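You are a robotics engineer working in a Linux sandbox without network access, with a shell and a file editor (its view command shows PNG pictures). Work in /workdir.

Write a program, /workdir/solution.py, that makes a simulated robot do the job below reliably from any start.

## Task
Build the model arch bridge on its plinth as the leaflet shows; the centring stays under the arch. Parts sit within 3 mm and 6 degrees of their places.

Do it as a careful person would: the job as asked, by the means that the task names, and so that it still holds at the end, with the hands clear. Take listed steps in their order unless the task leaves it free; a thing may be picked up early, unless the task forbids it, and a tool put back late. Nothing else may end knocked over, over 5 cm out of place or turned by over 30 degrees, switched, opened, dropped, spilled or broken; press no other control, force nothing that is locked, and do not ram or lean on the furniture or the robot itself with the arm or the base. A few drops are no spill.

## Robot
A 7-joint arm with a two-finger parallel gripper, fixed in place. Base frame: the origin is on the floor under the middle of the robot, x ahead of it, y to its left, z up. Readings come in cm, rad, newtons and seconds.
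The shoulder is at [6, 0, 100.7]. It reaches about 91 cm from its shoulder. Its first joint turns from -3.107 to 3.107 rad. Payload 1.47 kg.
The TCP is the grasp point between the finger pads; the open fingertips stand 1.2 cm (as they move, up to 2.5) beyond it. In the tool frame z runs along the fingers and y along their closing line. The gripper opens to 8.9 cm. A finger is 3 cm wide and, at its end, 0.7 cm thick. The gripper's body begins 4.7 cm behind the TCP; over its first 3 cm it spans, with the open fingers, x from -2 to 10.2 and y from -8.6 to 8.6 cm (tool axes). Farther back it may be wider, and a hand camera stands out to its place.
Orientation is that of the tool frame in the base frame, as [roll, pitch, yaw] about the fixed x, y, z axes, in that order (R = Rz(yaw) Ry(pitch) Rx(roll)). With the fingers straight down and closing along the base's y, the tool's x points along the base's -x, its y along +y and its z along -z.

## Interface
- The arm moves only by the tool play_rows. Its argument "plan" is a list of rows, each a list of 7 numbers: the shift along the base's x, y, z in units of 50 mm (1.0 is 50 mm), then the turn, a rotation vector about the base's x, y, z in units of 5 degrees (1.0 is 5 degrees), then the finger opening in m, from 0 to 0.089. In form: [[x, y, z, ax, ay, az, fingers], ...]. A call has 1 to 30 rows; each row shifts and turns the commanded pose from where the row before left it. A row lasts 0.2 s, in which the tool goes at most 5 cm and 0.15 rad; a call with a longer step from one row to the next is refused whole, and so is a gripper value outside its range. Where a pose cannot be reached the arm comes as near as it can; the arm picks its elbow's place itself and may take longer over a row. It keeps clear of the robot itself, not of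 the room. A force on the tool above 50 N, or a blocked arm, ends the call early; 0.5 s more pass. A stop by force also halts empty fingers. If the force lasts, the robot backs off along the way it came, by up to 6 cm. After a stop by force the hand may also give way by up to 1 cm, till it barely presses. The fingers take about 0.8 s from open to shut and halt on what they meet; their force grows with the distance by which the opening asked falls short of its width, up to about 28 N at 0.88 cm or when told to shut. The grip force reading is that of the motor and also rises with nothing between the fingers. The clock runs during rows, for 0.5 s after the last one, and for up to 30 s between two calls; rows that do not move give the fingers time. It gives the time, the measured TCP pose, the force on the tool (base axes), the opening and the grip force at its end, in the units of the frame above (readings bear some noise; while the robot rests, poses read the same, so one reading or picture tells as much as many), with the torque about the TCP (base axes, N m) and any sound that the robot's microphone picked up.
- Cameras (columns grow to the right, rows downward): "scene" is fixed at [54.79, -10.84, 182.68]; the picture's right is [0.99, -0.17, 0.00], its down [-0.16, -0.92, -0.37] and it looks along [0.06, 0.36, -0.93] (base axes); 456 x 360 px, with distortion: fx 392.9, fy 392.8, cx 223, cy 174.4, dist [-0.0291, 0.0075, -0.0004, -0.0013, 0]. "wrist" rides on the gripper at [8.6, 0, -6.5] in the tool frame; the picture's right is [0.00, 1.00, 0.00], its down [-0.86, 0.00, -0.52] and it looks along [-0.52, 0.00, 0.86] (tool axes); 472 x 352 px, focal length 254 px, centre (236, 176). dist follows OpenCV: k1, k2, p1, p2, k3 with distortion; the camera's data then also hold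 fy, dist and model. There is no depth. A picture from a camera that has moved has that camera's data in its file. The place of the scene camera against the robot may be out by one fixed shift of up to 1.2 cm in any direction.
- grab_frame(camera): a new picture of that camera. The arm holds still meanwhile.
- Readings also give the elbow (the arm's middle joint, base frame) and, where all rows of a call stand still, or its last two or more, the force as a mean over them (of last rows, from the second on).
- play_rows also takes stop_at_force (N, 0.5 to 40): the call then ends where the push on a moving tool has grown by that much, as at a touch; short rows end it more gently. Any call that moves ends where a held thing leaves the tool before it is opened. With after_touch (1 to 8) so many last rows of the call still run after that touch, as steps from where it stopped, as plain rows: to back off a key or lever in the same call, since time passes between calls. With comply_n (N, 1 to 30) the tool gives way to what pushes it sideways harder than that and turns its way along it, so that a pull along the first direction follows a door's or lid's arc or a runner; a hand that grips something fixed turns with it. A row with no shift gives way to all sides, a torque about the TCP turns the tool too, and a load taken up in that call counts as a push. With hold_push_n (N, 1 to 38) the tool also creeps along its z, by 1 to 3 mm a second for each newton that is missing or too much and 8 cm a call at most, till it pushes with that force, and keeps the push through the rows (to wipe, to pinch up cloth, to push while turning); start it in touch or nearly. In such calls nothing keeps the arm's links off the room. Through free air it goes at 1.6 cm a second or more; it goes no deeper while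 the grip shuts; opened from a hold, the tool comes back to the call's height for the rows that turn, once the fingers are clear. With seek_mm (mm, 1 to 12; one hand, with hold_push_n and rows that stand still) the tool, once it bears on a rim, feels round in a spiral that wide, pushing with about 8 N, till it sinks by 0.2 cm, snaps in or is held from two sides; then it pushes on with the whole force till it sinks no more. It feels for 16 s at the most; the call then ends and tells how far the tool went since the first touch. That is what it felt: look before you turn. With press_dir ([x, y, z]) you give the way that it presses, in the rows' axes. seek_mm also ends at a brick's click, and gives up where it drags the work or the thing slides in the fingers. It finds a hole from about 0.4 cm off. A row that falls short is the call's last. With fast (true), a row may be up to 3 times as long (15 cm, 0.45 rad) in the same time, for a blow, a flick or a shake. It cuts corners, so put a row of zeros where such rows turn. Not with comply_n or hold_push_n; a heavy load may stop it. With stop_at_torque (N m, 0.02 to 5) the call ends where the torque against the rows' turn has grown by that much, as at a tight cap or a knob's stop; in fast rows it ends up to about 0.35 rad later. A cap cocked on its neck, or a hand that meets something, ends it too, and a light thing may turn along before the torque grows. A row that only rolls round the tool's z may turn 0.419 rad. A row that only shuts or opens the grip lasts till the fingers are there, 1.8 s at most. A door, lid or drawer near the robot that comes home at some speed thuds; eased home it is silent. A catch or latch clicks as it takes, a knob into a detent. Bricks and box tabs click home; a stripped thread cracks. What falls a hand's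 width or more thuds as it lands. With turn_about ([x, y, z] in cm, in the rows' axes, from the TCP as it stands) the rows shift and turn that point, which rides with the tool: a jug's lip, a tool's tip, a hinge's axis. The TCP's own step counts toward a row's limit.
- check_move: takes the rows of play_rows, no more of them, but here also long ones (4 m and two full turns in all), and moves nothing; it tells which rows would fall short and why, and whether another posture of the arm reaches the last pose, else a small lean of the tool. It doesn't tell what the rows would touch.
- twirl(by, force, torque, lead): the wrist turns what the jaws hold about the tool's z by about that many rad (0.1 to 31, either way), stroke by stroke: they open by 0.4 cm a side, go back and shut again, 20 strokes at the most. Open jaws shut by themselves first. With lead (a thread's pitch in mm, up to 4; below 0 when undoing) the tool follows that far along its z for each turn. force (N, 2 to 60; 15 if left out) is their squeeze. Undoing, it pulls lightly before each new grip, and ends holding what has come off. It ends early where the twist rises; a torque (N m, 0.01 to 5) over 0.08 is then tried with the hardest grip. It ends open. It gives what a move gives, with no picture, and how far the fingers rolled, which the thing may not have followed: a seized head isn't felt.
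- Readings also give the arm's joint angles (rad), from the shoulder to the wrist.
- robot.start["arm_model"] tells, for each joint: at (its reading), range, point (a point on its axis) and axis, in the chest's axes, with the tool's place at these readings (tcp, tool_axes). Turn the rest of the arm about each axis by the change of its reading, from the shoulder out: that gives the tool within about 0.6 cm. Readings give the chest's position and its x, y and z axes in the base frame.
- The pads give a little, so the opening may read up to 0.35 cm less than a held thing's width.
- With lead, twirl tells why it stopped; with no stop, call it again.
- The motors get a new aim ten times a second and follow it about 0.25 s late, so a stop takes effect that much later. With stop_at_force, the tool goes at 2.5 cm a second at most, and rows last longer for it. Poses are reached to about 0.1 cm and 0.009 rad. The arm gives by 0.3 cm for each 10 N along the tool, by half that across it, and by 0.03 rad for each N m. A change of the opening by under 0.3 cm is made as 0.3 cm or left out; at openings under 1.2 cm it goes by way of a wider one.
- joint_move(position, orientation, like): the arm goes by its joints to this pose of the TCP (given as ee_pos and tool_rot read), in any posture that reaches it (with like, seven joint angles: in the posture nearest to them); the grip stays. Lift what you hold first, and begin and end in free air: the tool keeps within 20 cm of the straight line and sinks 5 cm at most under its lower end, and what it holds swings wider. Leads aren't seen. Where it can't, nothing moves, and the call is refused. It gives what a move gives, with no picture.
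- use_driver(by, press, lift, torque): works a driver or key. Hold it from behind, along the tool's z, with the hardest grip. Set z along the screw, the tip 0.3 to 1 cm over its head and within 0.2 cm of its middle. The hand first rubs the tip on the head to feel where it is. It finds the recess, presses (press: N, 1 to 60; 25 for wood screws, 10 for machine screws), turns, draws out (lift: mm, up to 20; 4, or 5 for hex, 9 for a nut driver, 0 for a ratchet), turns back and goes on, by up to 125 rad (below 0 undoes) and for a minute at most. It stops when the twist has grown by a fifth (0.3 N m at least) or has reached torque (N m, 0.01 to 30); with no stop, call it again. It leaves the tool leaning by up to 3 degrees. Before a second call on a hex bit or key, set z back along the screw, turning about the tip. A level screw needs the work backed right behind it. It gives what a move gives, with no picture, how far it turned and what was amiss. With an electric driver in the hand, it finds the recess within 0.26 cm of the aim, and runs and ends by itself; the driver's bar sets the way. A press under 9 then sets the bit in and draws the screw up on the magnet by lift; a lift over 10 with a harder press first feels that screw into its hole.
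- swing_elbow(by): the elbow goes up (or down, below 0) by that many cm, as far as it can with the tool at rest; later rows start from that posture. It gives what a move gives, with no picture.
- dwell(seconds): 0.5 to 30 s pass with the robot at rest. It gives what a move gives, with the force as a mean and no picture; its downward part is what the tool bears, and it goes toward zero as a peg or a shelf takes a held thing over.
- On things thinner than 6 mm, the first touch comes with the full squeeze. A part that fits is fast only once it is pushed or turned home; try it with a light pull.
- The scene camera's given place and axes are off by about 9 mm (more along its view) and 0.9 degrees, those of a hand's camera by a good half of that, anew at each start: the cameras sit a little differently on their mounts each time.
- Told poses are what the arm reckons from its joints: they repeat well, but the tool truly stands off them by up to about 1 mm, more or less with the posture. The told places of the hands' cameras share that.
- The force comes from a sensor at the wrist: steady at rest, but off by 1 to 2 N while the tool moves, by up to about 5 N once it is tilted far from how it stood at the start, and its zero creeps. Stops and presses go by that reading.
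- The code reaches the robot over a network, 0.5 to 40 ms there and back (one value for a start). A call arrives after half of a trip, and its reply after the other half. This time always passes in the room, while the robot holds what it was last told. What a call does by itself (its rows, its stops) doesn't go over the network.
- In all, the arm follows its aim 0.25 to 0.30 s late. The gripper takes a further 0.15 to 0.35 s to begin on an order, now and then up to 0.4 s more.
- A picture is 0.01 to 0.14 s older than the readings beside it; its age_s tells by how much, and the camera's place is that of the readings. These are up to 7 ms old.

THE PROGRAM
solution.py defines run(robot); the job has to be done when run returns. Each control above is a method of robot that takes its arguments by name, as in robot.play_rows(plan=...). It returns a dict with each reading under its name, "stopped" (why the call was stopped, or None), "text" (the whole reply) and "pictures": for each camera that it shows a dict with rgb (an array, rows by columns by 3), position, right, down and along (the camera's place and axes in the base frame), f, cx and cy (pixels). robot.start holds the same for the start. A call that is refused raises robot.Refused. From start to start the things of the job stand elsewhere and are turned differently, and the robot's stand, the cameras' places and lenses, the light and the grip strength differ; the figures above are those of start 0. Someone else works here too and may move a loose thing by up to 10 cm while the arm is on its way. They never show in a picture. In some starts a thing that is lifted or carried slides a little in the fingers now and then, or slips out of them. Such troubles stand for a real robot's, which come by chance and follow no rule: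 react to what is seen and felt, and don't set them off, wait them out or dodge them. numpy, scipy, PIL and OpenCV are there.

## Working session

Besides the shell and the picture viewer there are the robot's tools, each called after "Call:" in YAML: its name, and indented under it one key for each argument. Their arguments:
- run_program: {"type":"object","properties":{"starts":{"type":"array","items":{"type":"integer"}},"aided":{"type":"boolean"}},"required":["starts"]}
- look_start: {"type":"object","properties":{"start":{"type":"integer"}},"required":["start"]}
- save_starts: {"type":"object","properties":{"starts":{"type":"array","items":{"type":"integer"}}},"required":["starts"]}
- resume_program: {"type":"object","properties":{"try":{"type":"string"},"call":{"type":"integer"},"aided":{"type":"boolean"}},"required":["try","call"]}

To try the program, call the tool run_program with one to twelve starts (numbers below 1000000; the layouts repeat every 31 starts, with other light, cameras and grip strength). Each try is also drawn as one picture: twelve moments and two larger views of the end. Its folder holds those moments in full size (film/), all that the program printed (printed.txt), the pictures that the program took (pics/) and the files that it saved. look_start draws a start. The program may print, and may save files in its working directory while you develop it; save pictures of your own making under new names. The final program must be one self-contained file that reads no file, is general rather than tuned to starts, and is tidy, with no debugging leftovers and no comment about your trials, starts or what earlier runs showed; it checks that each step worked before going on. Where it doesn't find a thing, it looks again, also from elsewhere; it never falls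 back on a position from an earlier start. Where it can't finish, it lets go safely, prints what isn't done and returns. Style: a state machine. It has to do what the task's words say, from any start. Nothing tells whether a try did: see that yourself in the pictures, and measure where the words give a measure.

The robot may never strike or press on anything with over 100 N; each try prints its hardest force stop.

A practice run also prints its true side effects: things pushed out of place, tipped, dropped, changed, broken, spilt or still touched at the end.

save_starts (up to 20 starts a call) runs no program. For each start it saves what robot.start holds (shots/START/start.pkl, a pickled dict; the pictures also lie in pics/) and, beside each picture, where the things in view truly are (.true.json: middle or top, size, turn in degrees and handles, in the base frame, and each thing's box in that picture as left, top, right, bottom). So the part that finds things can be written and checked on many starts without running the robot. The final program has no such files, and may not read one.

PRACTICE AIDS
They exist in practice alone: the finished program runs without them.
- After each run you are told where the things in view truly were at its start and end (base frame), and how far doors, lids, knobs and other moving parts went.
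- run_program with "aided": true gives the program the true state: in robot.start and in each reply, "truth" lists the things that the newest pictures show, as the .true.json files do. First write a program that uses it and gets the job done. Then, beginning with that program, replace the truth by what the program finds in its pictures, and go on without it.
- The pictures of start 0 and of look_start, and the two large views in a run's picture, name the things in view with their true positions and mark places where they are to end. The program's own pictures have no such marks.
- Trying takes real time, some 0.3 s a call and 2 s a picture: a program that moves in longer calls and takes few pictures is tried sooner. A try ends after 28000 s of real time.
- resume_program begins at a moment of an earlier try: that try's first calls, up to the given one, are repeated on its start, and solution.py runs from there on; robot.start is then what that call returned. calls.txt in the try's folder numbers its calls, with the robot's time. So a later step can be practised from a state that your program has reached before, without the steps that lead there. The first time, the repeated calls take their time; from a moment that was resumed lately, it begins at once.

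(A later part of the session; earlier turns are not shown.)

```bash
cd /workdir && cat src/a_head* src/b_kin* src/h_arm*
```

```text
"""Builds the model arch bridge on its plinth.

Lengths are in cm and angles in rad; a pose is a 4 x 4 matrix.  The "site" frame lies on the board under
the middle of the plinth as first found, with x along the bridge, y towards the leaflet and z up.
"""
import functools

import cv2
import numpy as np
from scipy.linalg import block_diag
from scipy.optimize import linear_sum_assignment
from scipy.spatial import ConvexHull
from scipy.spatial.transform import Rotation

DEG = np.pi / 180
X, Y, Z = np.eye(3)


# ---------------------------------------------------------------- poses

def turn(vector):
    """Rotation matrix of a rotation vector (or of a stack of them)."""
    return Rotation.from_rotvec(vector).as_matrix()


def turn_vector(matrix):
    return Rotation.from_matrix(matrix).as_rotvec()


def pose(place=(0, 0, 0), rotation=np.eye(3)):
    out = np.eye(4)
    out[:3, :3], out[:3, 3] = rotation, place
    return out


def inverse(p):
    return pose(-p[:3, :3].T @ p[:3, 3], p[:3, :3].T)


def apply(p, points):
    return np.asarray(points) @ p[:3, :3].T + p[:3, 3]


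def shifted(p, shift):
    """The pose (or each of a stack) shifted in the base frame."""
    out = np.array(p)
    out[..., :3, 3] += shift
    return out


def nudged(p, step):
    """The pose shifted by step[:3] and turned about its own origin by step[3:]."""
    return pose(p[:3, 3] + step[:3], turn(step[3:]) @ p[:3, :3])


def difference(a, b):
    """The step that nudges pose a to pose b."""
    return np.r_[b[:3, 3] - a[:3, 3], turn_vector(b[:3, :3] @ a[:3, :3].T)]


def norm(v):
    return np.sqrt(np.sum(np.square(v), axis=-1))


def unit(v):
    return v / np.maximum(norm(v), 1e-12)[..., None]


def wrapped(angle):
    return (angle + np.pi) % (2 * np.pi) - np.pi


def within(value, bounds):
    return (value > bounds[0]) & (value < bounds[1])


def poses(places, rotations):
    """A stack of poses."""
    out = np.tile(np.eye(4), (len(rotations), 1, 1))
    out[:, :3, :3], out[:, :3, 3] = rotations, places
    return out


def hand_turn(yaw, tilt=0.0):
    """Tool axes with the camera on the side `yaw`; a positive tilt swings the fingers towards that side."""
    return turn(Z * yaw) @ turn(-Y * tilt) @ np.diag([1.0, -1.0, -1.0])


# ---------------------------------------------------------------- the arm's kinematics

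def about_y(angle):
    c, s, out = np.cos(angle), np.sin(angle), np.zeros(np.shape(angle) + (3, 3))
    out[..., 0, 0], out[..., 0, 2], out[..., 1, 1], out[..., 2, 0], out[..., 2, 2] = c, s, 1, -s, c
    return out


def about_z(angle):
    c, s, out = np.cos(angle), np.sin(angle), np.zeros(np.shape(angle) + (3, 3))
    out[..., 0, 0], out[..., 0, 1], out[..., 1, 0], out[..., 1, 1], out[..., 2, 2] = c, -s, s, c, 1
    return out


class Kinematics:
    """Closed-form kinematics of the arm, whose joints turn about z, y, z, y, z, y, z when it stands upright."""

    def __init__(self, start):
        model = start["arm_model"]
        points = np.vstack([model["point"], model["tcp"]])
        axes = unit(np.array(model["axis"], float))
        for i, angle in enumerate(model["at"]):
            back = turn(-axes[i] * angle)
            points[i + 1:] = (points[i + 1:] - points[i]) @ back.T + points[i]
            axes[i + 1:] = axes[i + 1:] @ back.T
        points[:, 1] = 0
        self.shoulder = np.array(start["chest position"]) + points[1]
        self.upper, self.fore, self.hand = points[3] - points[1], points[5] - points[3], points[7] - points[5]
        self.low, self.high = np.array(model["range"]).T

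    def forward(self, q):
        """Tool poses, elbows and wrists for a stack of joint angles."""
        q = np.atleast_2d(q).T
        upper = about_z(q[0]) @ about_y(q[1]) @ about_z(q[2])
        fore = upper @ about_y(q[3])
        hand = fore @ about_z(q[4]) @ about_y(q[5])
        elbow = self.shoulder + upper @ self.upper
        wrist = elbow + fore @ self.fore
        tool = np.tile(np.eye(4), (q.shape[1], 1, 1))
        tool[:, :3, :3], tool[:, :3, 3] = hand @ about_z(q[6] + np.pi), wrist + hand @ self.hand
        return tool, elbow, wrist

    def postures(self, tools, steps=96):
        """All postures for a stack of tool poses: the index of the pose, the joint angles and their strain."""
        last = np.linspace(self.low[6] + 0.06, self.high[6] - 0.06, steps)
        hand = tools[:, None, :3, :3] @ about_z(-last - np.pi)
        reach = tools[:, None, :3, 3] - hand @ self.hand - self.shoulder
        a, b = norm(self.upper), norm(self.fore)
        which, k = np.nonzero((norm(reach) < a + b - 0.03) & (norm(reach) > 22))
        hand, reach, last = hand[which, k], reach[which, k], last[k]
        straight = np.arctan2(self.upper[0], self.upper[2]) - np.arctan2(self.fore[0], self.fore[2])
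        bend = straight + np.arccos((norm(reach) ** 2 - a * a - b * b) / (2 * a * b))
        line = unit(self.upper + about_y(bend) @ self.fore)
        across = np.cross(Y, line)
        roll_axis = about_y(bend)[:, :, 2]
        u = unit(reach)
        e1 = unit(np.cross(np.cross(Z, u), u))
        e2 = np.cross(u, e1)
        pitch_axis = hand[:, :, 1]
        c1, c2 = np.sum(e1 * pitch_axis, 1), np.sum(e2 * pitch_axis, 1)
        ratio = -np.sum(roll_axis * line, 1) * np.sum(u * pitch_axis, 1) / (
            np.sum(roll_axis * across, 1) * np.hypot(c1, c2) + 1e-12)
        ok = np.tile(np.flatnonzero(np.abs(ratio) < 1), 2)
        swivel = wrapped(np.arctan2(c2, c1)[ok] + np.repeat([1, -1], len(ok) // 2) * np.arccos(ratio[ok]))
        ok, swivel = ok[np.abs(swivel) < 1.75], swivel[np.abs(swivel) < 1.75]
        down = np.cos(swivel)[:, None] * e1[ok] + np.sin(swivel)[:, None] * e2[ok]
        own = np.stack([across[ok], np.broadcast_to(Y, (len(ok), 3)), line[ok]], 1)
        upper = np.stack([down, np.cross(u[ok], down), u[ok]], 2) @ own
        wrist = (upper @ about_y(bend[ok])).transpose(0, 2, 1) @ hand[ok]
        q = np.stack([np.arctan2(upper[:, 1, 2], upper[:, 0, 2]), np.arccos(np.clip(upper[:, 2, 2], -1, 1)),
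                      np.arctan2(upper[:, 2, 1], -upper[:, 2, 0]), bend[ok],
                      np.arctan2(-wrist[:, 0, 1], wrist[:, 1, 1]), np.arctan2(-wrist[:, 2, 0], wrist[:, 2, 2]),
                      last[ok]], 1)
        mirrored = q * [1, -1, 1, 1, 1, 1, 1] + [np.pi, 0, np.pi, 0, 0, 0, 0]
        mirrored[:, [0, 2]] = wrapped(mirrored[:, [0, 2]])
        q, which, swivel = np.vstack([q, mirrored]), np.tile(which[ok], 2), np.tile(swivel, 2)
        room = np.minimum(q - self.low, self.high - q)
        strain = (0.6 * swivel ** 2 + 0.12 * q[:, 4] ** 2 + 0.1 * q[:, 2] ** 2
                  + 6 * np.sum(np.maximum(0.5 - room, 0) ** 2, 1) + 6 * np.maximum(straight + 0.6 - q[:, 3], 0) ** 2)
        ok = room.min(1) > 0.05
        return which[ok], q[ok], strain[ok]

    def best(self, tools, near=None, pull=0.08):
        """For each tool pose the least strained posture (close to `near`, if given); strain is inf if none."""
        tools = np.reshape(tools, (-1, 4, 4))
        angles, strains = np.zeros((len(tools), 7)), np.full(len(tools), np.inf)
        for first in range(0, len(tools), 500):
            which, q, strain = self.postures(tools[first:first + 500], 96 if len(tools) > 20 else 600)
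            rank = strain if near is None else strain + pull * np.sum((q - near) ** 2, 1)
            order = np.argsort(-rank)
            angles[first + which[order]], strains[first + which[order]] = q[order], strain[order]
        return angles, strains


# ---------------------------------------------------------------- moving the arm

class Trouble(Exception):
    """A step has not worked."""


class NoWay(Trouble):
    """The arm can't get somewhere."""


class Arm:
    """The robot's controls, with the commanded pose kept in `aim`."""

    def __init__(self, robot):
        self.robot, self.kinematics, self.mount = robot, Kinematics(robot.start), Mount()
        self.reading, self.opening = robot.start, OPEN
        self.aim = self.measured
        self.held = self.last_picture = None

    @property
    def measured(self):
        return pose(self.reading["ee_pos"], Rotation.from_euler("xyz", self.reading["tool_rot"]).as_matrix())

    @property
    def joints(self):
        return np.array(self.reading["joint angles"], float)

    @property
    def width(self):
        return self.reading["grip_width"]

    @property
    def force(self):
        return np.array(self.reading["ft_force"], float)

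    @property
    def moment(self):
        return np.array(self.reading["moment"], float)

    def note(self, reply, aim):
        """Takes in a reply; true if the move has come to its aim."""
        self.reading = reply
        miss = difference(self.measured, aim)
        arrived = not reply["stopped"] and norm(miss[:3]) < 0.35 and norm(miss[3:]) < 0.03
        self.aim = aim if arrived else self.measured
        if not arrived: log("  not arrived", reply["stopped"], miss)
        return arrived

    def slide(self, goal, speed=8.0, touch=None):
        """Goes straight to the pose at that many cm a second, or till the push has grown by `touch` N."""
        step = difference(self.aim, goal)
        count = int(min(max(norm(step[:3]) / (0.2 * speed), norm(step[3:]) / 0.1), 29)) + 1
        row = [float(v) for v in np.r_[step[:3] / 5, step[3:] / (5 * DEG)] / count] + [self.opening / 100]
        guard = {} if touch is None else {"stop_at_force": touch}
        return self.note(self.robot.play_rows(plan=[row] * count, **guard), goal)

    def set_fingers(self, *openings):
        """Goes through the openings, the last of which is kept."""
        self.opening = float(min(openings[-1], OPEN))
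        plan = [[0.0] * 6 + [float(min(opening, OPEN)) / 100] for opening in openings]
        self.note(self.robot.play_rows(plan=plan + plan[-1:]), self.aim)

    def rest(self):
        self.note(self.robot.dwell(seconds=0.5), self.aim)

    def picture(self):
        self.rest()
        self.last_picture = self.robot.grab_frame(camera="wrist")["pictures"]["wrist"]
        view = View(self.last_picture, self.width, self.mount)
        log("picture", view)
        return view

    def path_is_free(self, first, last, obstacles, wanted):
        """Whether the path by the joints keeps that far from all things, or near its ends as far as they do."""
        part = np.linspace(0, 1, int(np.abs(last - first).max() / 0.025) + 4)
        postures = first + part[:, None] * (last - first)
        tools = self.kinematics.forward(postures)[0]
        places = tools[:, :3, 3]
        line = unit(places[-1] - places[0])
        nearest = places[0] + np.clip((places - places[0]) @ line, 0, norm(places[-1] - places[0]))[:, None] * line
        if norm(places - nearest).max() > 16 or places[:, 2].min() < places[[0, -1], 2].min() - 3.5:
            return False
        gone = np.r_[0, np.cumsum(norm(np.diff(places, axis=0)) + 10 * norm(np.diff(tools[:, :3, 0], axis=0)))]
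        growth = 0.15 * np.maximum(np.array([gone, gone[-1] - gone]) - 3, 0) - 0.1
        solids = hand_solids(self.width, self.held)
        for thing in obstacles:
            room = np.minimum(clearance(tools, solids, [thing]), arm_clearance(self.kinematics, postures, [thing]))
            if np.any(room < np.minimum(np.min(room[[0, -1], None] + growth, axis=0), wanted)):
                return False
        return True

    def routes(self, goal, posture):
        """Ways to the goal as lists of (pose, posture), the low and short ones first."""
        start, end = (self.aim, self.joints), (goal, posture)

        def stop_at(at, near):
            angles, strain = self.kinematics.best(at, near, 2.0)
            return [(at, angles[0])] if strain[0] < np.inf else []

        def over(stop, height, inwards):
            shift = Z * max(height - stop[0][2, 3], 0) + inwards * (self.kinematics.shoulder - stop[0][:3, 3]) * (X + Y)
            return stop_at(shifted(stop[0], shift), stop[1]) if norm(shift) > 1 else []

        def halfway(first, last):
            angles, ends = (first[1] + last[1]) / 2, np.array([first[0][:3, 3], last[0][:3, 3]])
            swung = self.kinematics.forward(angles)[0][0]
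            return stop_at(pose(ends.mean(0), swung[:3, :3]), angles) if norm(ends.mean(0) - swung[:3, 3]) > 4 else []

        yield [end]
        for inwards in (0.0, 0.15, 0.3):
            for height in min(self.aim[2, 3], goal[2, 3]) + np.array([3, 6, 9, 12, 16, 20, 26, 32]):
                up, down = over(start, height, inwards), over(end, height, inwards)
                middle = halfway((up or [start])[0], (down or [end])[0])
                for stops in [up, down, middle and up + middle + down, up and down and up + down]:
                    if stops:
                        yield stops + [end]

    def withdraw(self, obstacles, height):
        """Rises straight by the freest way till the hand and what it holds are above that height."""
        solids = hand_solids(self.width, self.held)
        rise = height - min(apply(self.aim, solid.corners)[:, 2].min() for solid, _ in solids)
        if rise < 0.3:
            return
        inwards, back = unit((self.kinematics.shoulder - self.aim[:3, 3]) * [1, 1, 0]), -self.aim[:3, 2]
        ways = np.array([Z + a * back + b * inwards for b in (0, 0.3, 0.8) for a in (0, 1, 4)])
        shifts = rise * ways / ways[:, 2:]
        ends = poses(self.aim[:3, 3] + shifts, np.tile(self.aim[:3, :3], (len(shifts), 1, 1)))
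        room = np.array([np.sum(clearance([shifted(self.aim, part * shift) for part in np.linspace(0.1, 1, 10)],
                                          solids, obstacles, 0.5)) for shift in shifts])
        cost = self.kinematics.best(ends)[1] / 20 + norm(shifts) / (20 * rise) - room
        if cost.min() == np.inf or not self.slide(ends[np.argmin(cost)], speed=2.5, touch=8):
            raise Trouble("the hand can't be drawn clear")

    def travel(self, goal, obstacles, like=None):
        """Goes by the joints to the pose, round the obstacles, ending in a posture like the one given."""
        near, pull = (self.joints, 0.08) if like is None else (like, 3.0)
        postures, strain = self.kinematics.best(goal, near, pull)
        if strain[0] == np.inf:
            raise NoWay("a pose is out of reach")
        for wanted, route in ((wanted, route) for wanted in (1.5, 0.5) for route in self.routes(goal, postures[0])):
            stops = [self.joints] + [angles for _, angles in route]
            if all(self.path_is_free(a, b, obstacles, wanted) for a, b in zip(stops, stops[1:])):
                break
        else:
            raise NoWay("no free way for the arm")
        if wanted < 1: log("  narrow route")
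        for stop, angles in route:
            try:
                reply = self.robot.joint_move(
                    position=[float(v) for v in stop[:3, 3]], like=[float(v) for v in angles],
                    orientation=[float(v) for v in Rotation.from_matrix(stop[:3, :3]).as_euler("xyz")])
            except self.robot.Refused as refusal:
                raise NoWay(f"the arm refused a move ({refusal})")
            if not self.note(reply, stop) and reply["stopped"]:
                raise Trouble(f"the arm was stopped ({reply['stopped']})")

    def look(self, target, distance, yaw, tilt, obstacles):
        """A picture of the target from the free viewpoint that comes nearest to the wish."""
        wishes = np.array([(a, b, c, d) for a in np.arange(-180, 180, 20) * DEG for b in np.arange(-45, 46, 15) * DEG
                           for c in (-0.35, 0, 0.35) for d in (1, 1.2, 1.5) if -35 * DEG < tilt + b < 65 * DEG])
        axes = about_z(yaw + wishes[:, 0]) @ about_y(-tilt - wishes[:, 1]) @ hand_turn(0)
        rays = np.einsum("nij,nj->ni", axes @ CAMERA[:3, :3], unit(np.outer(wishes[:, 2], X) - 0.1 * Y + Z))
        eyes = target - distance * wishes[:, 3:] * rays
        tools = poses(eyes - axes @ CAMERA[:3, 3], axes)
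        postures, strain = self.kinematics.best(tools, self.joints)
        wish = hand_turn(yaw, tilt) @ CAMERA[:3, :3] @ unit(Z - 0.1 * Y)
        cost = (3 * norm(rays - wish) + 0.4 * np.abs(wishes[:, 0]) + np.abs(wishes[:, 2]) + 2 * wishes[:, 3]
                + 0.5 * strain + 0.05 * np.abs(postures - self.joints).max(1))
        cost[clearance(tools, hand_solids(self.width, self.held), obstacles) < 2.5] = np.inf
        cost[arm_clearance(self.kinematics, postures, obstacles) < 2.5] = np.inf
        for thing in obstacles:
            if thing.distance(target) > 1:
                cost += 2 * thing.hides(target, eyes)
        for k in np.argsort(cost)[:6]:
            if cost[k] < np.inf:
                try:
                    self.travel(tools[k], obstacles)
                    return self.picture()
                except NoWay:
                    continue
        raise NoWay("no viewpoint can be reached")
```

```bash
cd /workdir && cat src/g_room* src/i_grips* src/k_plan*
```

```text
# ---------------------------------------------------------------- keeping clear

OPEN = 8.9
BODY = [Solid([(x * a, y * b, z) for a, b, z in ((2.3, 5.0, -4.6), (3.7, 4.9, -15)) for x in (-1, 1) for y in (-1, 1)]),
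        Solid([(x, y, z) for x, z in ((9.5, -6.3), (7.2, -7.5), (8.4, -9.8), (10.8, -8.6)) for y in (-1.3, 1.3)]),
        Solid([(x, y, z) for x, z in ((7.6, -8.3), (3.2, -11.0), (3.6, -12.3), (8.3, -9.4)) for y in (-0.6, 0.6)]),
        box((-5.7, -3.0), (-2, 2), (-11.7, -8.0)),
        box((-3.7, 3.7), (-5.0, 5.0), (-18, -15))]


def hand_solids(opening, held=None):
    """The hand's solids in the tool frame, each with the gap to keep; `held` is a Thing posed in that frame."""
    fingers = finger_solids(opening)
    solids = [(s, 0.0 if i % 4 < 3 else 0.2) for i, s in enumerate(fingers)] + [(s, 0.3) for s in BODY]
    if held is not None:
        solids += [(Solid(apply(held.at, s.corners)), 0.0) for s in held.shape.solids]
    return solids


def clearance(tools, solids, obstacles, enough=3.0):
    """For each tool pose, the least room between the tool's solids and the obstacles, up to `enough`."""
    tools = np.reshape(tools, (-1, 4, 4))
    room = np.full(len(tools), enough)
    middles, radii = np.array([s.middle for s, _ in solids]), np.array([s.radius + gap for s, gap in solids])
    for thing in obstacles:
        local = inverse(thing.at) @ tools
        axes, places = local[:, :3, :3], local[:, :3, 3]
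        centres = middles @ axes.transpose(0, 2, 1) + places[:, None]
        for fixed in thing.shape.solids:
            near = fixed.distance(centres) - radii < room[:, None]
            for k in np.flatnonzero(near.any(0)):
                (solid, gap), rows = solids[k], np.flatnonzero(near[:, k] & (room > -0.5))
                ours = solid.corners @ axes[rows].transpose(0, 2, 1) + places[rows, None]
                theirs = (fixed.corners - places[rows, None]) @ axes[rows]
                apart = np.maximum(((ours @ fixed.normals.T).min(1) + fixed.offsets).max(1),
                                   ((theirs @ solid.normals.T).min(1) + solid.offsets).max(1))
                room[rows] = np.minimum(room[rows], apart - gap)
    return room


def arm_clearance(kinematics, postures, obstacles):
    """For each posture, the least room between the obstacles and the links from the elbow to the flange."""
    tools, elbows, wrists = kinematics.forward(postures)
    axis = [tools[:, :3, 3] - back * tools[:, :3, 2] for back in (20, 25)]
    centres = np.stack([elbows + part * (wrists - elbows) for part in (0, 0.3, 0.55, 0.8, 1)] + axis, 1)
    radii = np.array([7.5, 7.5, 7.5, 7.5, 7.0, 4.6, 5.0])
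    return np.min([(thing.distance(centres) - radii).min(1) for thing in obstacles], axis=0, initial=99.0)



# ---------------------------------------------------------------- choosing grips

SPARES = (1.8, 1.0)           # how much wider than a part the fingers open
STAND_OFF = 5.0               # the way in and out along the fingers
PAD = np.array([(x, 0, -z) for x in np.arange(-1.25, 1.3, 0.5) for z in np.arange(0.25, 3.3, 0.5)])


class Grips:
    """Ways to hold a part: tool poses in its frame, with the width gripped, the middle of the contact and a cost."""

    def __init__(self, tools, widths, contacts, kinds, costs):
        self.tools, self.widths, self.contacts, self.kinds, self.costs = tools, widths, contacts, kinds, costs

    def columns(self):
        return self.tools, self.widths, self.contacts, self.kinds, self.costs

    def __getitem__(self, rows):
        return Grips(*(column[rows] for column in self.columns()))


def grips_across(shape, closing, width, through, penalty, least_area=3.2):
    """The grips that close along an axis, on faces `width` apart and evenly about the point `through`."""
    side = unit(np.cross(closing, Z if abs(closing[2]) < 0.9 else Y))
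    angles = np.arange(36) * 10 * DEG
    axes = turn(np.outer(angles, closing)) @ np.array([side, closing, np.cross(side, closing)]).T
    step, reach = (0.35, 2.8) if shape.radius < 4 else (0.6, 6.6)
    offsets = np.array([(x, 0, z) for x in np.arange(-reach, reach + 0.1, step) for z in np.arange(-reach, 3.1, step)])
    kinds = np.repeat(np.arange(len(axes)), len(offsets))
    tips = (through + offsets @ axes.transpose(0, 2, 1)).reshape(-1, 3)
    pads = tips[:, None] + PAD @ axes[kinds].transpose(0, 2, 1)
    bearing = np.min([np.clip(0.5 - shape.distance(pads + way * (width / 2 - 0.2) * closing) / 0.4, 0, 1)
                      for way in (-1, 1)], axis=0)
    areas, centres = 0.25 * bearing.sum(1), bearing @ PAD / (bearing.sum(1)[:, None] + 1e-9)
    rows = np.flatnonzero((areas > least_area) & (np.abs(centres[:, 0]) < 0.7) & (centres[:, 2] < -0.6))
    axes, tips, kinds = axes[kinds[rows]], tips[rows], kinds[rows]
    tools = poses(tips - fingertip(width) * axes[:, :, 2], axes)
    contacts = tips + np.einsum("nij,nj->ni", axes, centres[rows])
    costs = penalty + 2.5 * np.maximum(1 - areas[rows] / 7, 0) + 0.3 * np.abs(centres[rows, 0])
    both = Grips(np.concatenate([tools, tools @ pose(rotation=about_z(np.pi))]), np.full(2 * len(rows), width),
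                 np.tile(contacts, (2, 1)), np.r_[kinds, kinds + 36], np.tile(costs, 2))
    room = np.min([clearance(both.tools @ pose(-back * Z), hand_solids(width + SPARES[1]), [Thing(shape, np.eye(4))])
                   for back in (-0.3, 2, 4)], axis=0)
    return both[room > 0.15]


@functools.lru_cache(maxsize=None)
def grips_for(shape):
    """All grips on a shape; those across its front and back come cheapest."""
    pairs = [(Y, 2 * HALF, shape.middle, 0.0)]
    size = np.ptp(shape.corners, axis=0)
    if shape is PIER:
        column = shape.solids[0]
        pairs += [(X, np.ptp(column.corners[:, 0]), column.middle + 2 * Z, 0.2), (X, size[0], 1.4 * Z, 1.0)]
    else:
        pairs.append((Z, size[2], shape.middle, 0.5, 1.0 if shape is ROADWAY else 3.2))
    if shape in (STONE, KEYSTONE):
        pairs.append((X, size[0], shape.middle, 2.0, 1.5))
    sets = [grips_across(shape, *pair) for pair in pairs]
    for k, grips in enumerate(sets):
        grips.kinds += 100 * k
    grips = Grips(*map(np.concatenate, zip(*(grips.columns() for grips in sets))))
    if shape is ROADWAY:
        grips.costs += 3.0 * ~shows_a_hole(grips.tools)
    elif shape in (STONE, KEYSTONE):
        grips.costs += 0.6 * ~shows_two_faces(shape.solids[0], grips.tools)
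    return grips


def shows_two_faces(solid, tools):
    """Whether the hand camera sees two faces of the solid in these grips, and so can tell how it is turned."""
    eyes = (tools @ CAMERA)[:, :3, 3]
    return np.sum(eyes @ solid.normals.T + solid.offsets > 0.12 * norm(eyes - solid.middle)[:, None], axis=1) > 1


def shows_a_hole(tools):
    """Whether the hand camera looks steeply down on one of the roadway's holes in these grips."""
    cameras = tools @ CAMERA
    rays = unit(np.array([[-PEG_X, 0, 0.7], [PEG_X, 0, 0.7]]) - cameras[:, None, :3, 3])
    return np.any((np.sum(rays * cameras[:, None, :3, 2], 2) > np.cos(27 * DEG)) & (rays[..., 2] < -0.8), axis=1)


def access(kinematics, shape, at, grips, obstacles, least=0.15):
    """The cost (inf if it can't be done) of taking or leaving a part at a pose by each grip, and the opening for it.

    The shut hand goes straight up and down, the open one along its fingers.  `at` may be one pose for each grip.
    """
    tools = at @ grips.tools
    levers = np.einsum("...ij,...j->...i", at[..., :2, :3], grips.contacts - shape.balance)
    tilts = np.arccos(np.clip(-tools[:, 2, 2], -1, 1))
    costs = np.where(tilts < 82 * DEG, tilts ** 2 + shape.volume * norm(levers) / 700, np.inf) + grips.costs / 2
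    openings = grips.widths.copy()

    def room_along(rows, opening, steps):
        room = np.ones(len(rows))
        for step in steps:
            left = room > least
            room[left] = np.minimum(room[left], clearance(step(tools[rows[left]]), hand_solids(opening), obstacles, 1.0))
        return np.where(room > least, 4 * np.maximum(0.65 - room, 0) ** 2 + 0.3 * (1 - room), np.inf)

    rising = [functools.partial(shifted, shift=rise * Z) for rise in (0, 1, 3)]
    backing = [lambda t, back=back: t @ pose(-back * Z) for back in (0, 1.5, 3, STAND_OFF)]
    for width in np.unique(grips.widths):
        rows = np.flatnonzero((grips.widths == width) & (costs < np.inf))
        costs[rows] += room_along(rows, width, rising)
        rows = rows[costs[rows] < np.inf]
        options = [room_along(rows, width + spare, backing) + 0.8 * k for k, spare in enumerate(SPARES)]
        costs[rows] += np.min(options, axis=0)
        openings[rows] += np.take(SPARES, np.argmin(options, axis=0))
    for step in (rising[0], rising[-1], backing[-1]):
        rows = np.flatnonzero(costs < np.inf)
        postures, strains = kinematics.best(step(tools[rows]))
        costs[rows] += np.where(arm_clearance(kinematics, postures, obstacles) > 0.8, strains / 5, np.inf)
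    return costs, openings


# ---------------------------------------------------------------- choosing what to do next

class Taking:
    """For each grip on a part: the cost of taking it so, the opening, and the tool's pose in the part's frame.

    Where the arm can't bring the fingers square to the part they come `askew`, and turn it as they shut.
    """

    def __init__(self, kinematics, part, obstacles):
        self.part, self.grips = part, grips_for(part.shape)
        self.costs, self.openings = access(kinematics, part.shape, part.at, self.grips, obstacles)
        self.tools, self.askew = self.grips.tools.copy(), self.costs.min() == np.inf
        for angle in np.array([10, -10, 20, -20, 30, -30, 40, -40]) * DEG if self.askew else ():
            pivots, swivel = apply(part.at, self.grips.contacts), about_z(angle)
            at = poses(pivots + (part.at[:3, 3] - pivots) @ swivel.T, [swivel @ part.at[:3, :3]] * len(pivots))
            costs = access(kinematics, part.shape, at, self.grips, obstacles)[0] + 6 * abs(angle)
            tools = at @ self.grips.tools
            rows = np.flatnonzero((costs < self.costs) & (np.abs(tools[:, 2, 1]) < 0.3))
            for back in (0, 2, STAND_OFF):
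                rows = rows[clearance(tools[rows] @ pose(-back * Z), hand_solids(OPEN), obstacles + [part]) > 0.3]
            self.costs[rows], self.openings[rows], self.tools[rows] = costs[rows], OPEN, inverse(part.at) @ tools[rows]


class Move:
    """Taking a part by one of its grips to a slot, or (with no slot) to a free spot on the board."""

    def __init__(self, taking, k, target, slot=None):
        self.part, self.askew, self.target, self.slot = taking.part, taking.askew, target, slot
        self.grip, self.tool, self.opening = taking.grips[[k]], taking.tools[k], taking.openings[k]
        self.catches, self.bias = 0, np.zeros(3)


def varied(grips, costs, each):
    """The rows of the cheapest grips of each kind."""
    rows = leaders(-costs, grips.kinds, each)
    return rows[costs[rows] < np.inf]


class Planner:
    """Chooses the parts, their grips and where they go."""

    def __init__(self, bench):
        self.bench, self.kinematics, self.failed = bench, bench.arm.kinematics, []

    def taking(self, part):
        """The ways to take the part; those like one that has failed there cost more."""
        taking = Taking(self.kinematics, part, self.bench.obstacles(but=part))
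        for tool in self.failed:
            apart = part.at @ taking.tools - tool
            taking.costs += 1.5 * (norm(apart[:, :3, :3]).max(1) < 0.3) * (norm(apart[:, :3, 3]) < 3)
        return taking

    def leaving(self, slot, obstacles=None):
        """Each grip's cost for leaving a part in the slot (by default, when its turn has come), and the part's pose."""
        plinth = self.bench.plinth.at
        earlier = [Thing(other.shape, plinth @ other.ways[0]) for other in SLOTS if other.step < slot.step]
        obstacles, targets = obstacles or self.bench.fixtures() + earlier, plinth @ np.array(slot.ways)
        costs = np.array([access(self.kinematics, slot.shape, at, grips_for(slot.shape), obstacles)[0]
                          for at in targets])
        return costs.min(0), targets[costs.argmin(0)]

    def free_spots(self, shape, obstacles):
        """Poses in which the shape can lie free on the board within easy reach, and a cost for each."""
        site = self.bench.site
        things = [thing for thing in obstacles if thing.shape not in (BOARD, DESK_TOP)]
        places = np.array([(x, y, 0.0) for x in np.arange(-30, 31, 2) for y in np.arange(-13, 8, 2)])
        turns = (about_z(np.arange(12) * 30 * DEG)[:, None] @ shape.resting_turns(18 * DEG)).reshape(-1, 3, 3)
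        place, turns = np.repeat(np.arange(len(places)), len(turns)), np.tile(turns, (len(places), 1, 1))
        origins = places[place] - turns @ shape.middle
        origins[:, 2] = -np.min(turns[:, 2] @ shape.corners.T, axis=1)
        spots = site @ poses(origins, turns)
        corners = shape.corners @ turns.transpose(0, 2, 1) + origins[:, None]
        rims = np.min([BOARD_X[1] - np.abs(corners[..., 0]), corners[..., 1] - BOARD_Y[0],
                       BOARD_Y[1] - corners[..., 1]], axis=(0, 2))
        room = np.minimum(clearance(spots, [(solid, 0.0) for solid in shape.solids], things, 3.5), rims + 0.5)
        worth = room.reshape(len(places), -1).max(1) + room.reshape(len(places), -1).mean(1)
        worth -= 0.24 * np.abs(norm(apply(site, places) - self.kinematics.shoulder) - 55)
        usable = np.unique(place[room > 1])
        chosen = usable[leaders(worth[usable], np.round(places[usable, :2] / 9) @ [100, 1], 1)[:5]]
        keep = np.isin(place, chosen) & (room > 1)
        return spots[keep], 0.3 * (3.5 - room[keep]) + 0.5 * (turns[keep, 2, 2] < 0.9)

    def at_spots(self, shape, spots, grips, obstacles):
        """The cost of each grip (columns) at each spot (rows)."""
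        count = len(grips.costs)
        at, rows = np.repeat(spots, count, 0), np.tile(np.arange(count), len(spots))
        return access(self.kinematics, shape, at, grips[rows], obstacles)[0].reshape(len(spots), count)

    def best_spot(self, part, grips, costs):
        """The free spot from which the part can best go on to its slot, and which of the grips takes it there."""
        shape, obstacles = part.shape, self.bench.obstacles(but=part)
        spots, totals = self.free_spots(shape, obstacles)
        if not len(spots) or not len(costs):
            return None, None
        down = self.at_spots(shape, spots, grips, obstacles) + costs
        totals = totals + down.min(1) + norm(spots[:, :3, 3] - part.middle) / 80
        totals += 20 * np.array([same_place(part, Thing(shape, at), 3) for at in spots])
        rows = np.flatnonzero(totals < np.inf)
        if not len(rows):
            return None, None
        slot = min((slot for slot in SLOTS if slot.shape is shape), key=lambda s: self.bench.part_in(s) is not None)
        leaving = self.leaving(slot)[0]
        nexts = varied(grips_for(shape), leaving, 3)[:60]
        up = self.at_spots(shape, spots[rows], grips_for(shape)[nexts], obstacles) + leaving[nexts]
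        totals[rows] += np.minimum(up.min(1, initial=np.inf), 15 + 5 * np.abs(spots[rows, 2, 1]))
        best = np.argmin(totals)
        log("best spot", totals[best], down[best].min())
        return spots[best], np.argmin(down[best])

    def to_a_spot(self, taking):
        rows = varied(taking.grips, taking.costs, 2)[:120]
        spot, k = self.best_spot(taking.part, taking.grips[rows], taking.costs[rows])
        return None if spot is None else Move(taking, rows[k], spot)

    def aside(self, parts):
        """A move that takes the first of the parts that can be taken out of the way."""
        for part in parts:
            move = self.to_a_spot(self.taking(part))
            if move:
                return move
        raise Trouble("no part can be reached")

    def next_move(self):
        """The next move, or None when the bridge stands."""
        bench = self.bench
        empty = [slot for slot in SLOTS if not bench.part_in(slot)]
        if not empty:
            return None
        step, shape = empty[0].step, empty[0].shape
        early = [bench.part_in(slot) for slot in SLOTS if slot.step > step and slot not in empty]
        loose = [part for part in bench.parts if part not in bench.built()]
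        astray = [part for part in loose if bench.on_plinth(part)]
        in_the_way = sorted(early + astray, key=lambda part: -part.middle[2])
        if early or any(part.shape is not shape for part in astray):
            return self.aside(in_the_way)
        slots = [slot for slot in empty if slot.shape is shape]
        parts = in_the_way[:1] or [part for part in loose if part.shape is shape]
        takings, leavings = [self.taking(part) for part in parts], [self.leaving(slot)[0] for slot in slots]
        table = np.array([[min(np.min(taking.costs + leaving), 8 + taking.costs.min(), 30) for leaving in leavings]
                          for taking in takings]) + [0 if slot.step == step else 100 for slot in slots]
        log("table", [slot.name for slot in slots], table.tolist())
        for i, j in sorted(zip(*linear_sum_assignment(table)), key=lambda pair: table[pair]):
            if slots[j].step == step:
                taking, (costs, targets) = takings[i], self.leaving(slots[j], bench.obstacles(but=parts[i]))
                k = np.argmin(taking.costs + costs)
                if not taking.askew and taking.costs[k] + costs[k] < 12 + taking.costs.min():
                    return Move(taking, k, targets[k], slots[j])
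                move = self.to_a_spot(taking) if costs.min() < np.inf else None
                if move:
                    return move
        return self.aside(self.hindering(parts, [slot for slot in slots if slot.step == step], loose))

    def hindering(self, parts, slots, loose):
        """The loose parts that keep the hand from the parts or from their slots, the nearest first."""
        bench = self.bench
        others = [part for part in loose if part not in parts]
        fixed = [thing for thing in bench.obstacles() if thing not in loose]
        places = [part.middle for part in parts if self.taking(part).costs.min() == np.inf
                  and Taking(self.kinematics, part, fixed).costs.min() < np.inf]
        places += [apply(bench.plinth.at @ slot.ways[0], slot.shape.middle) for slot in slots
                   if self.leaving(slot, fixed + others)[0].min() == np.inf]
        return sorted(others, key=lambda part: part.distance(np.array(places)).min())[:3] if places else []
```

```bash
cd /workdir && cat src/m_job*
```

```text
# ---------------------------------------------------------------- the job

MOST_TROUBLES, MOST_MOVES = 20, 45
SQUEEZE = 1.3                 # the fingers are told to shut this much further than a part is wide
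CLEAR = 13.5                  # a height over the board that no part reaches
ROLL, PITCH = 4.5 * DEG, 2.5 * DEG     # how far a part leans as it enters the pocket
LEEWAY = 0.15                 # how far it may be off sideways then
SEATED = 0.25                 # a part that bears this close over its place has gone in


class Job:
    """A state machine: each state is a method that returns the next one, or raises Trouble."""

    def __init__(self, robot):
        self.robot, self.arm = robot, Arm(robot)
        self.bench = Bench(self.arm)
        self.planner = Planner(self.bench)
        self.troubles = self.moves = self.doubts = 0
        self.plinth_views = []
        self.move = None          # the move under way
        self.focus = None         # the last place of work
        self.seat = None          # the tool's pose with the held part in its place

    def run(self):
        state = self.locate
        while state:
            try:
                log("STATE", state.__name__, self.arm.reading["time_s"])
                state = state()
            except Trouble as trouble:
                print(f"{state.__name__}: {trouble}")
                log("TROUBLE", trouble)
                self.troubles += 1
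                if state == self.give_up:
                    state = None
                elif self.troubles > MOST_TROUBLES:
                    state = self.give_up
                elif state != self.locate:
                    state = self.recover
        undone = [slot.name for slot in SLOTS if not self.bench.part_in(slot)]
        print("Not done: " + ", ".join(undone) if undone else "The bridge stands.")

    def locate(self):
        """Finds the plinth."""
        picture = (self.robot.grab_frame(camera="scene") if self.troubles else self.robot.start)["pictures"]["scene"]
        self.plinth_views = self.bench.find_site(picture, -90 + (0, 40, -40)[self.troubles % 3])
        return self.survey

    def survey(self):
        """Looks over the whole board, and from other sides again till all parts are found."""
        bench, self.focus = self.bench, None
        for attempt, turn_by in enumerate((0, 35, -35, 70)):
            wishes = SIDE_VIEWS + ([] if self.plinth_views else PLINTH_VIEWS)
            views = [bench.look(x, y + turn_by / 10, distance, yaw + turn_by, tilt)
                     for x, y, distance, yaw, tilt in wishes]
            if not self.plinth_views:
                bench.review(views)
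            views, self.plinth_views, bench.plinth_astray = self.plinth_views + views, [], False
            for seed in range(3):
                bench.find_missing(views, EVERYWHERE, 10 * attempt + 2 * seed)
            if not bench.missing():
                return self.choose
        print("Not found: " + ", ".join(shape.name for shape in bench.missing()))
        return self.give_up

    def inspect(self):
        """Measures the parts round the last place of work, and looks for any that aren't where they were."""
        bench = self.bench
        x, y, z = apply(inverse(bench.site), self.focus)
        views = [bench.look(x, y, 24, yaw, tilt, z) for yaw, tilt in ((-60, -15), (-20, 15))]
        bench.review(views)
        if bench.missing() and not bench.plinth_astray:
            views += [bench.look(x, y, 34, yaw, tilt) for yaw, tilt in ((-60, 25), (-100, 0), (-160, 0))]
            bench.update(views)
            for seed in range(2):
                bench.find_missing(views, ((x - 18, x + 18), (max(y - 18, -21), min(y + 18, 28))), 2 * seed)
        log("misses", self.bench)
        return self.survey if bench.missing() or bench.plinth_astray else self.choose

    def choose(self):
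        """Picks the next part and its grip."""
        self.move, self.moves = self.planner.next_move(), self.moves + 1
        if self.move is None:
            return self.check
        log("MOVE", self.move)
        self.focus = self.move.part.middle
        return self.approach if self.moves < MOST_MOVES else self.give_up

    def approach(self):
        """Brings the open fingers to the part, measuring it on the way."""
        arm, bench, move = self.arm, self.bench, self.move
        part, obstacles = move.part, bench.obstacles()
        arm.set_fingers(move.opening)
        backs = np.arange(STAND_OFF, 11.1, 1.5)
        tools = part.at @ move.tool @ np.array([pose(-back * Z) for back in backs])
        free = (clearance(tools, hand_solids(move.opening), obstacles) > 0.3) & (arm.kinematics.best(tools)[1] < np.inf)
        self.planner.failed.append(part.at @ move.tool)
        arm.travel(tools[max(np.argmin(np.r_[free, False]) - 1, 0)], obstacles,
                   arm.kinematics.best(part.at @ move.tool, arm.joints)[0][0])
        for back in (STAND_OFF - 1, 0):
            view = arm.picture()
            seen, score = bench.refit(part, [view], spread=(0.15, 0.02))
            bench.update([view], least=0.45 - 0.2 * self.doubts)
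            if part in bench.parts and score is not None and score < 0.7 - 0.15 * self.doubts:
                bench.forget(part)
            if bench.missing():
                self.doubts += 1
                raise Trouble("a part is no longer where it was")
            part.at = seen.at
            log("  part", part, score)
            if not arm.slide(part.at @ move.tool @ pose(-back * Z), speed=2.5 if back else 1.5, touch=4):
                raise Trouble(f"the fingers don't get to the {part.shape.name}")
        return self.take

    def take(self):
        """Shuts the fingers on the part and lifts it."""
        arm, bench, move = self.arm, self.bench, self.move
        shape, width = move.part.shape, move.grip.widths[0]
        arm.set_fingers(width - SQUEEZE)
        log("  width", arm.width, arm.reading["grip_force"], arm.force)
        if not -0.65 < arm.width - width < (2.6 if move.askew else 0.3):
            raise Trouble(f"the fingers haven't closed properly on the {shape.name}")
        self.planner.failed.pop()
        self.doubts = 0
        bench.forget(move.part)
        arm.held = Thing(shape, inverse(move.tool))
        if not arm.slide(shifted(arm.aim, 3 * Z), speed=3):
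            raise Trouble(f"the {shape.name} doesn't come up")
        bench.measure_held(arm.picture(), turning=inverse(move.grip.tools[0]) if move.askew else None)
        return self.line_up if move.slot else self.put_aside

    def held_grip(self):
        """The grip as it has been measured."""
        grip, tool = self.move.grip, inverse(self.arm.held.at)
        contact = apply(tool @ inverse(grip.tools[0]), grip.contacts)
        return Grips(tool[None], np.array([self.arm.width]), contact, grip.kinds, grip.costs)

    def can_leave(self, target):
        """Whether the part, held as it is now, can be left at that pose; notes how far to open there."""
        costs, openings = access(self.arm.kinematics, self.arm.held.shape, target, self.held_grip(),
                                 self.bench.obstacles(), least=0.04)
        log("  access", costs, openings)
        if costs[0] < np.inf:
            self.move.opening = openings[0]
        return costs[0] < np.inf

    def line_up(self):
        """Carries the part to just over its slot, and sets it true there by what the hand camera shows."""
        arm, bench, move = self.arm, self.bench, self.move
        held, obstacles, target = arm.held, bench.obstacles(), bench.fitted(move.slot, move.target)
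        if not self.can_leave(target):
            return self.put_aside
        hover, slack = shifted(target, move.slot.hover * Z + move.bias), np.zeros(6)
        posture = arm.kinematics.best(target @ inverse(held.at), arm.joints)[0][0]
        beside = shifted(hover @ inverse(held.at), -4.5 * bench.plinth.at[:3, 1])
        if clearance(beside, hand_solids(arm.width, held), obstacles)[0] > 1:
            arm.travel(beside, obstacles, posture)
            view = self.view_of_held(slack, 2 * ARM_NOISE)
            slack = view.slack
            if not arm.slide(view.tool @ inverse(view.hand) @ hover @ inverse(held.at), speed=4, touch=6):
                raise Trouble("the way to the bridge is blocked")
        else:
            arm.travel(hover @ inverse(held.at), obstacles, posture)
        self.focus = apply(target, held.shape.middle)
        foot = held.shape.middle * [1, 1, 0]
        for _ in range(4):
            view = self.view_of_held(slack, ARM_NOISE / 2)
            miss = difference(view.hand @ held.at, hover)
            log("  hover miss", miss, difference(arm.aim, view.tool))
            if norm(miss[3:]) < 0.012 and norm(miss[:3]) < 0.4:
                arm.slide(shifted(arm.aim, apply(hover, foot) - apply(view.hand @ held.at, foot)), speed=2)
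                break
            arm.slide(view.tool @ inverse(view.hand) @ hover @ inverse(held.at), speed=3)
        self.seat = shifted(arm.aim, -move.slot.hover * Z)
        return self.lower if self.can_leave(target) else self.put_aside

    def view_of_held(self, slack, spread):
        """A picture, placed by the plinth in it, in which the held part has been measured."""
        view = self.arm.picture()
        self.check_hold()
        view.slack = slack
        self.bench.steady(view, spread)
        if self.bench.plinth_astray:
            raise Trouble("the plinth is no longer where it was")
        self.bench.measure_held(view)
        return view

    def check_hold(self):
        if self.arm.width < self.arm.opening + SQUEEZE / 3:
            raise Trouble(f"the {self.arm.held.shape.name} has slipped out")

    def lower(self):
        """Lets the part down till it bears; where it catches on something, lifts it to line it up anew."""
        arm, move, shape = self.arm, self.move, self.arm.held.shape
        arm.rest()
        unloaded = arm.force, arm.moment
        if arm.slide(shifted(self.seat, 1.2 * Z), speed=1.2, touch=3):
            if shape in (PIER, CENTRING):
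                self.tip_into_pocket()
            else:
                arm.slide(shifted(self.seat, -0.5 * Z), speed=0.5, touch=3)
        self.check_hold()
        gap = (arm.measured @ arm.held.at)[2, 3] - (self.seat @ arm.held.at)[2, 3]
        log("  gap", gap, (arm.force - unloaded[0]) @ self.bench.site[:3, :3], arm.moment - unloaded[1])
        if gap > SEATED:
            move.catches, move.bias = move.catches + 1, move.bias + self.way_off(unloaded, gap)
            arm.slide(shifted(arm.aim, (move.slot.hover - gap) * Z), speed=2)
            if move.catches > 4:
                raise Trouble(f"the {shape.name} doesn't go into its place")
            return self.line_up
        if shape is PIER:
            arm.slide(shifted(arm.aim, (PIER_SET_IN + 0.13) * move.target[:3, 0]), speed=0.6)
            log("  pushed", (arm.force - unloaded[0]) @ self.bench.site[:3, :3])
        return self.release

    def tip_into_pocket(self):
        """The pocket is tight, so one corner goes in first and up to the rail; there the part is set upright."""
        arm, held = self.arm, self.arm.held

        def tool(side, roll, pitch, aside, height):
            corner = np.array([held.shape.corners[:, 0].min(), side * HALF, 0])
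            lean = turn([-side * roll * ROLL, -pitch * PITCH * (held.shape is PIER), 0])
            return self.seat @ held.at @ pose(corner + (0, side * aside, height), lean) @ pose(-corner) @ inverse(held.at)

        def room(side):
            at = tool(side, 1, 1, 0, 0.2)
            reached = arm.kinematics.best(at, arm.joints)[1][0] < np.inf
            return reached * clearance(at, hand_solids(arm.width), self.bench.obstacles(), 0.6)[0]

        side = max((1, -1) if self.move.catches % 2 else (-1, 1), key=room)
        if room(side) > 0:
            arm.slide(tool(side, 1, 1, -LEEWAY, 1.0), speed=1)
            arm.slide(tool(side, 1, 1, -LEEWAY, -0.4), speed=0.5, touch=3)
            height = arm.measured[2, 3] - tool(side, 1, 1, -LEEWAY, 0)[2, 3]
            log("  corner", side, height)
            if height > 0.37:
                return
            for roll, pitch, aside in ((1, 1, -LEEWAY), (1, 1, LEEWAY), (0, 1, LEEWAY), (0, 0, LEEWAY / 3)):
                arm.slide(tool(side, roll, pitch, aside, height + 0.1), speed=0.4)
                log("    in", arm.force @ self.bench.site[:3, :3])
        arm.slide(shifted(arm.aim, (self.seat[2, 3] - 0.5 - arm.aim[2, 3]) * Z), speed=0.5, touch=3)

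    def way_off(self, unloaded, gap):
        """Presses the caught part on lightly, and gives a small shift away from what it bears on."""
        arm, axes = self.arm, self.bench.plinth.at[:3, :3]
        arm.slide(shifted(arm.aim, -0.2 * Z), speed=1)
        arm.rest()
        force, moment = arm.force - unloaded[0], arm.moment - unloaded[1]
        foot = apply(arm.aim @ arm.held.at, arm.held.shape.middle * [1, 1, 0])
        arm_of_force = arm.aim[:3, 3] + 100 * np.cross(force, moment) / (force @ force + 0.1) - foot
        contact = (arm_of_force - force * arm_of_force[2] / max(force[2], 1)) @ axes
        log("  caught", force @ axes, contact)
        if arm.held.shape in (PIER, CENTRING):
            axis = 0 if gap > 1.2 else 1
            return -0.08 * np.sign(contact[axis]) * axes[:, axis]
        return 0.1 * unit(force * [1, 1, 0])

    def put_aside(self):
        """Sets the held part down at a free spot on the board."""
        arm, bench, move = self.arm, self.bench, self.move
        if move.slot or not self.can_leave(move.target):
            part = Thing(arm.held.shape, arm.aim @ arm.held.at)
            spot = self.planner.best_spot(part, self.held_grip(), np.zeros(1))[0]
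            move.slot, move.target = None, move.part.at if spot is None else spot
            if not self.can_leave(move.target):
                raise Trouble(f"there is no room to set the {part.shape.name} down")
        self.seat = move.target @ inverse(arm.held.at)
        arm.travel(shifted(self.seat, 3 * Z), bench.obstacles(), arm.kinematics.best(self.seat, arm.joints)[0][0])
        self.focus = apply(move.target, arm.held.shape.middle)
        arm.slide(shifted(self.seat, -1.2 * Z), speed=1, touch=3)
        self.check_hold()
        log("  gap", arm.measured[2, 3] - self.seat[2, 3])
        return self.release

    def release(self):
        """Opens the fingers and draws them back."""
        arm, bench, move = self.arm, self.bench, self.move
        bench.newest = Thing(arm.held.shape, move.target)
        bench.parts.append(bench.newest)
        arm.set_fingers(move.opening)
        arm.held = None
        if not arm.slide(arm.aim @ pose(-STAND_OFF * Z), speed=2.5, touch=5):
            raise Trouble("the fingers don't come free")
        return self.inspect

    def recover(self):
        """Gets the hand clear, finds out whether it still holds the part, and has things looked over."""
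        arm, bench = self.arm, self.bench
        arm.rest()
        gripping = arm.width > arm.opening + SQUEEZE / 3
        if arm.held and not gripping:
            self.focus = np.r_[apply(arm.aim @ arm.held.at, arm.held.shape.middle)[:2], bench.site[2, 3] + 3]
            arm.held = None
        elif gripping and not arm.held:
            arm.set_fingers(self.move.opening)
        arm.withdraw(bench.fixtures() + bench.parts, bench.site[2, 3] + CLEAR)
        if arm.held:
            return self.put_aside
        return self.survey if self.focus is None or len(self.planner.failed) % 3 == 2 else self.inspect

    def check(self):
        """Looks the finished bridge over, with the hand well clear of it."""
        bench = self.bench
        x, y, _ = apply(inverse(bench.site), bench.plinth.middle)
        bench.newest = None
        bench.review([bench.look(x, y, 30, yaw, -15, 6) for yaw in (-45, -90, -135)])
        log("misses", self.bench)
        if bench.missing():
            return self.survey
        return None if len(bench.built()) == len(SLOTS) else self.choose

    def give_up(self):
        """Sets down what is still held, straight under the hand, and draws the hand clear."""
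        arm, bench = self.arm, self.bench
        if arm.held:
            arm.slide(shifted(arm.aim, (bench.site[2, 3] + DESK - arm.aim[2, 3]) * Z), speed=2.5, touch=3)
            arm.set_fingers(arm.width + SPARES[1])
            arm.held = None
        if self.move:
            arm.withdraw(bench.fixtures() + bench.parts, bench.site[2, 3] + CLEAR + 3)
        return None


def run(robot):
    Job(robot).run()
```

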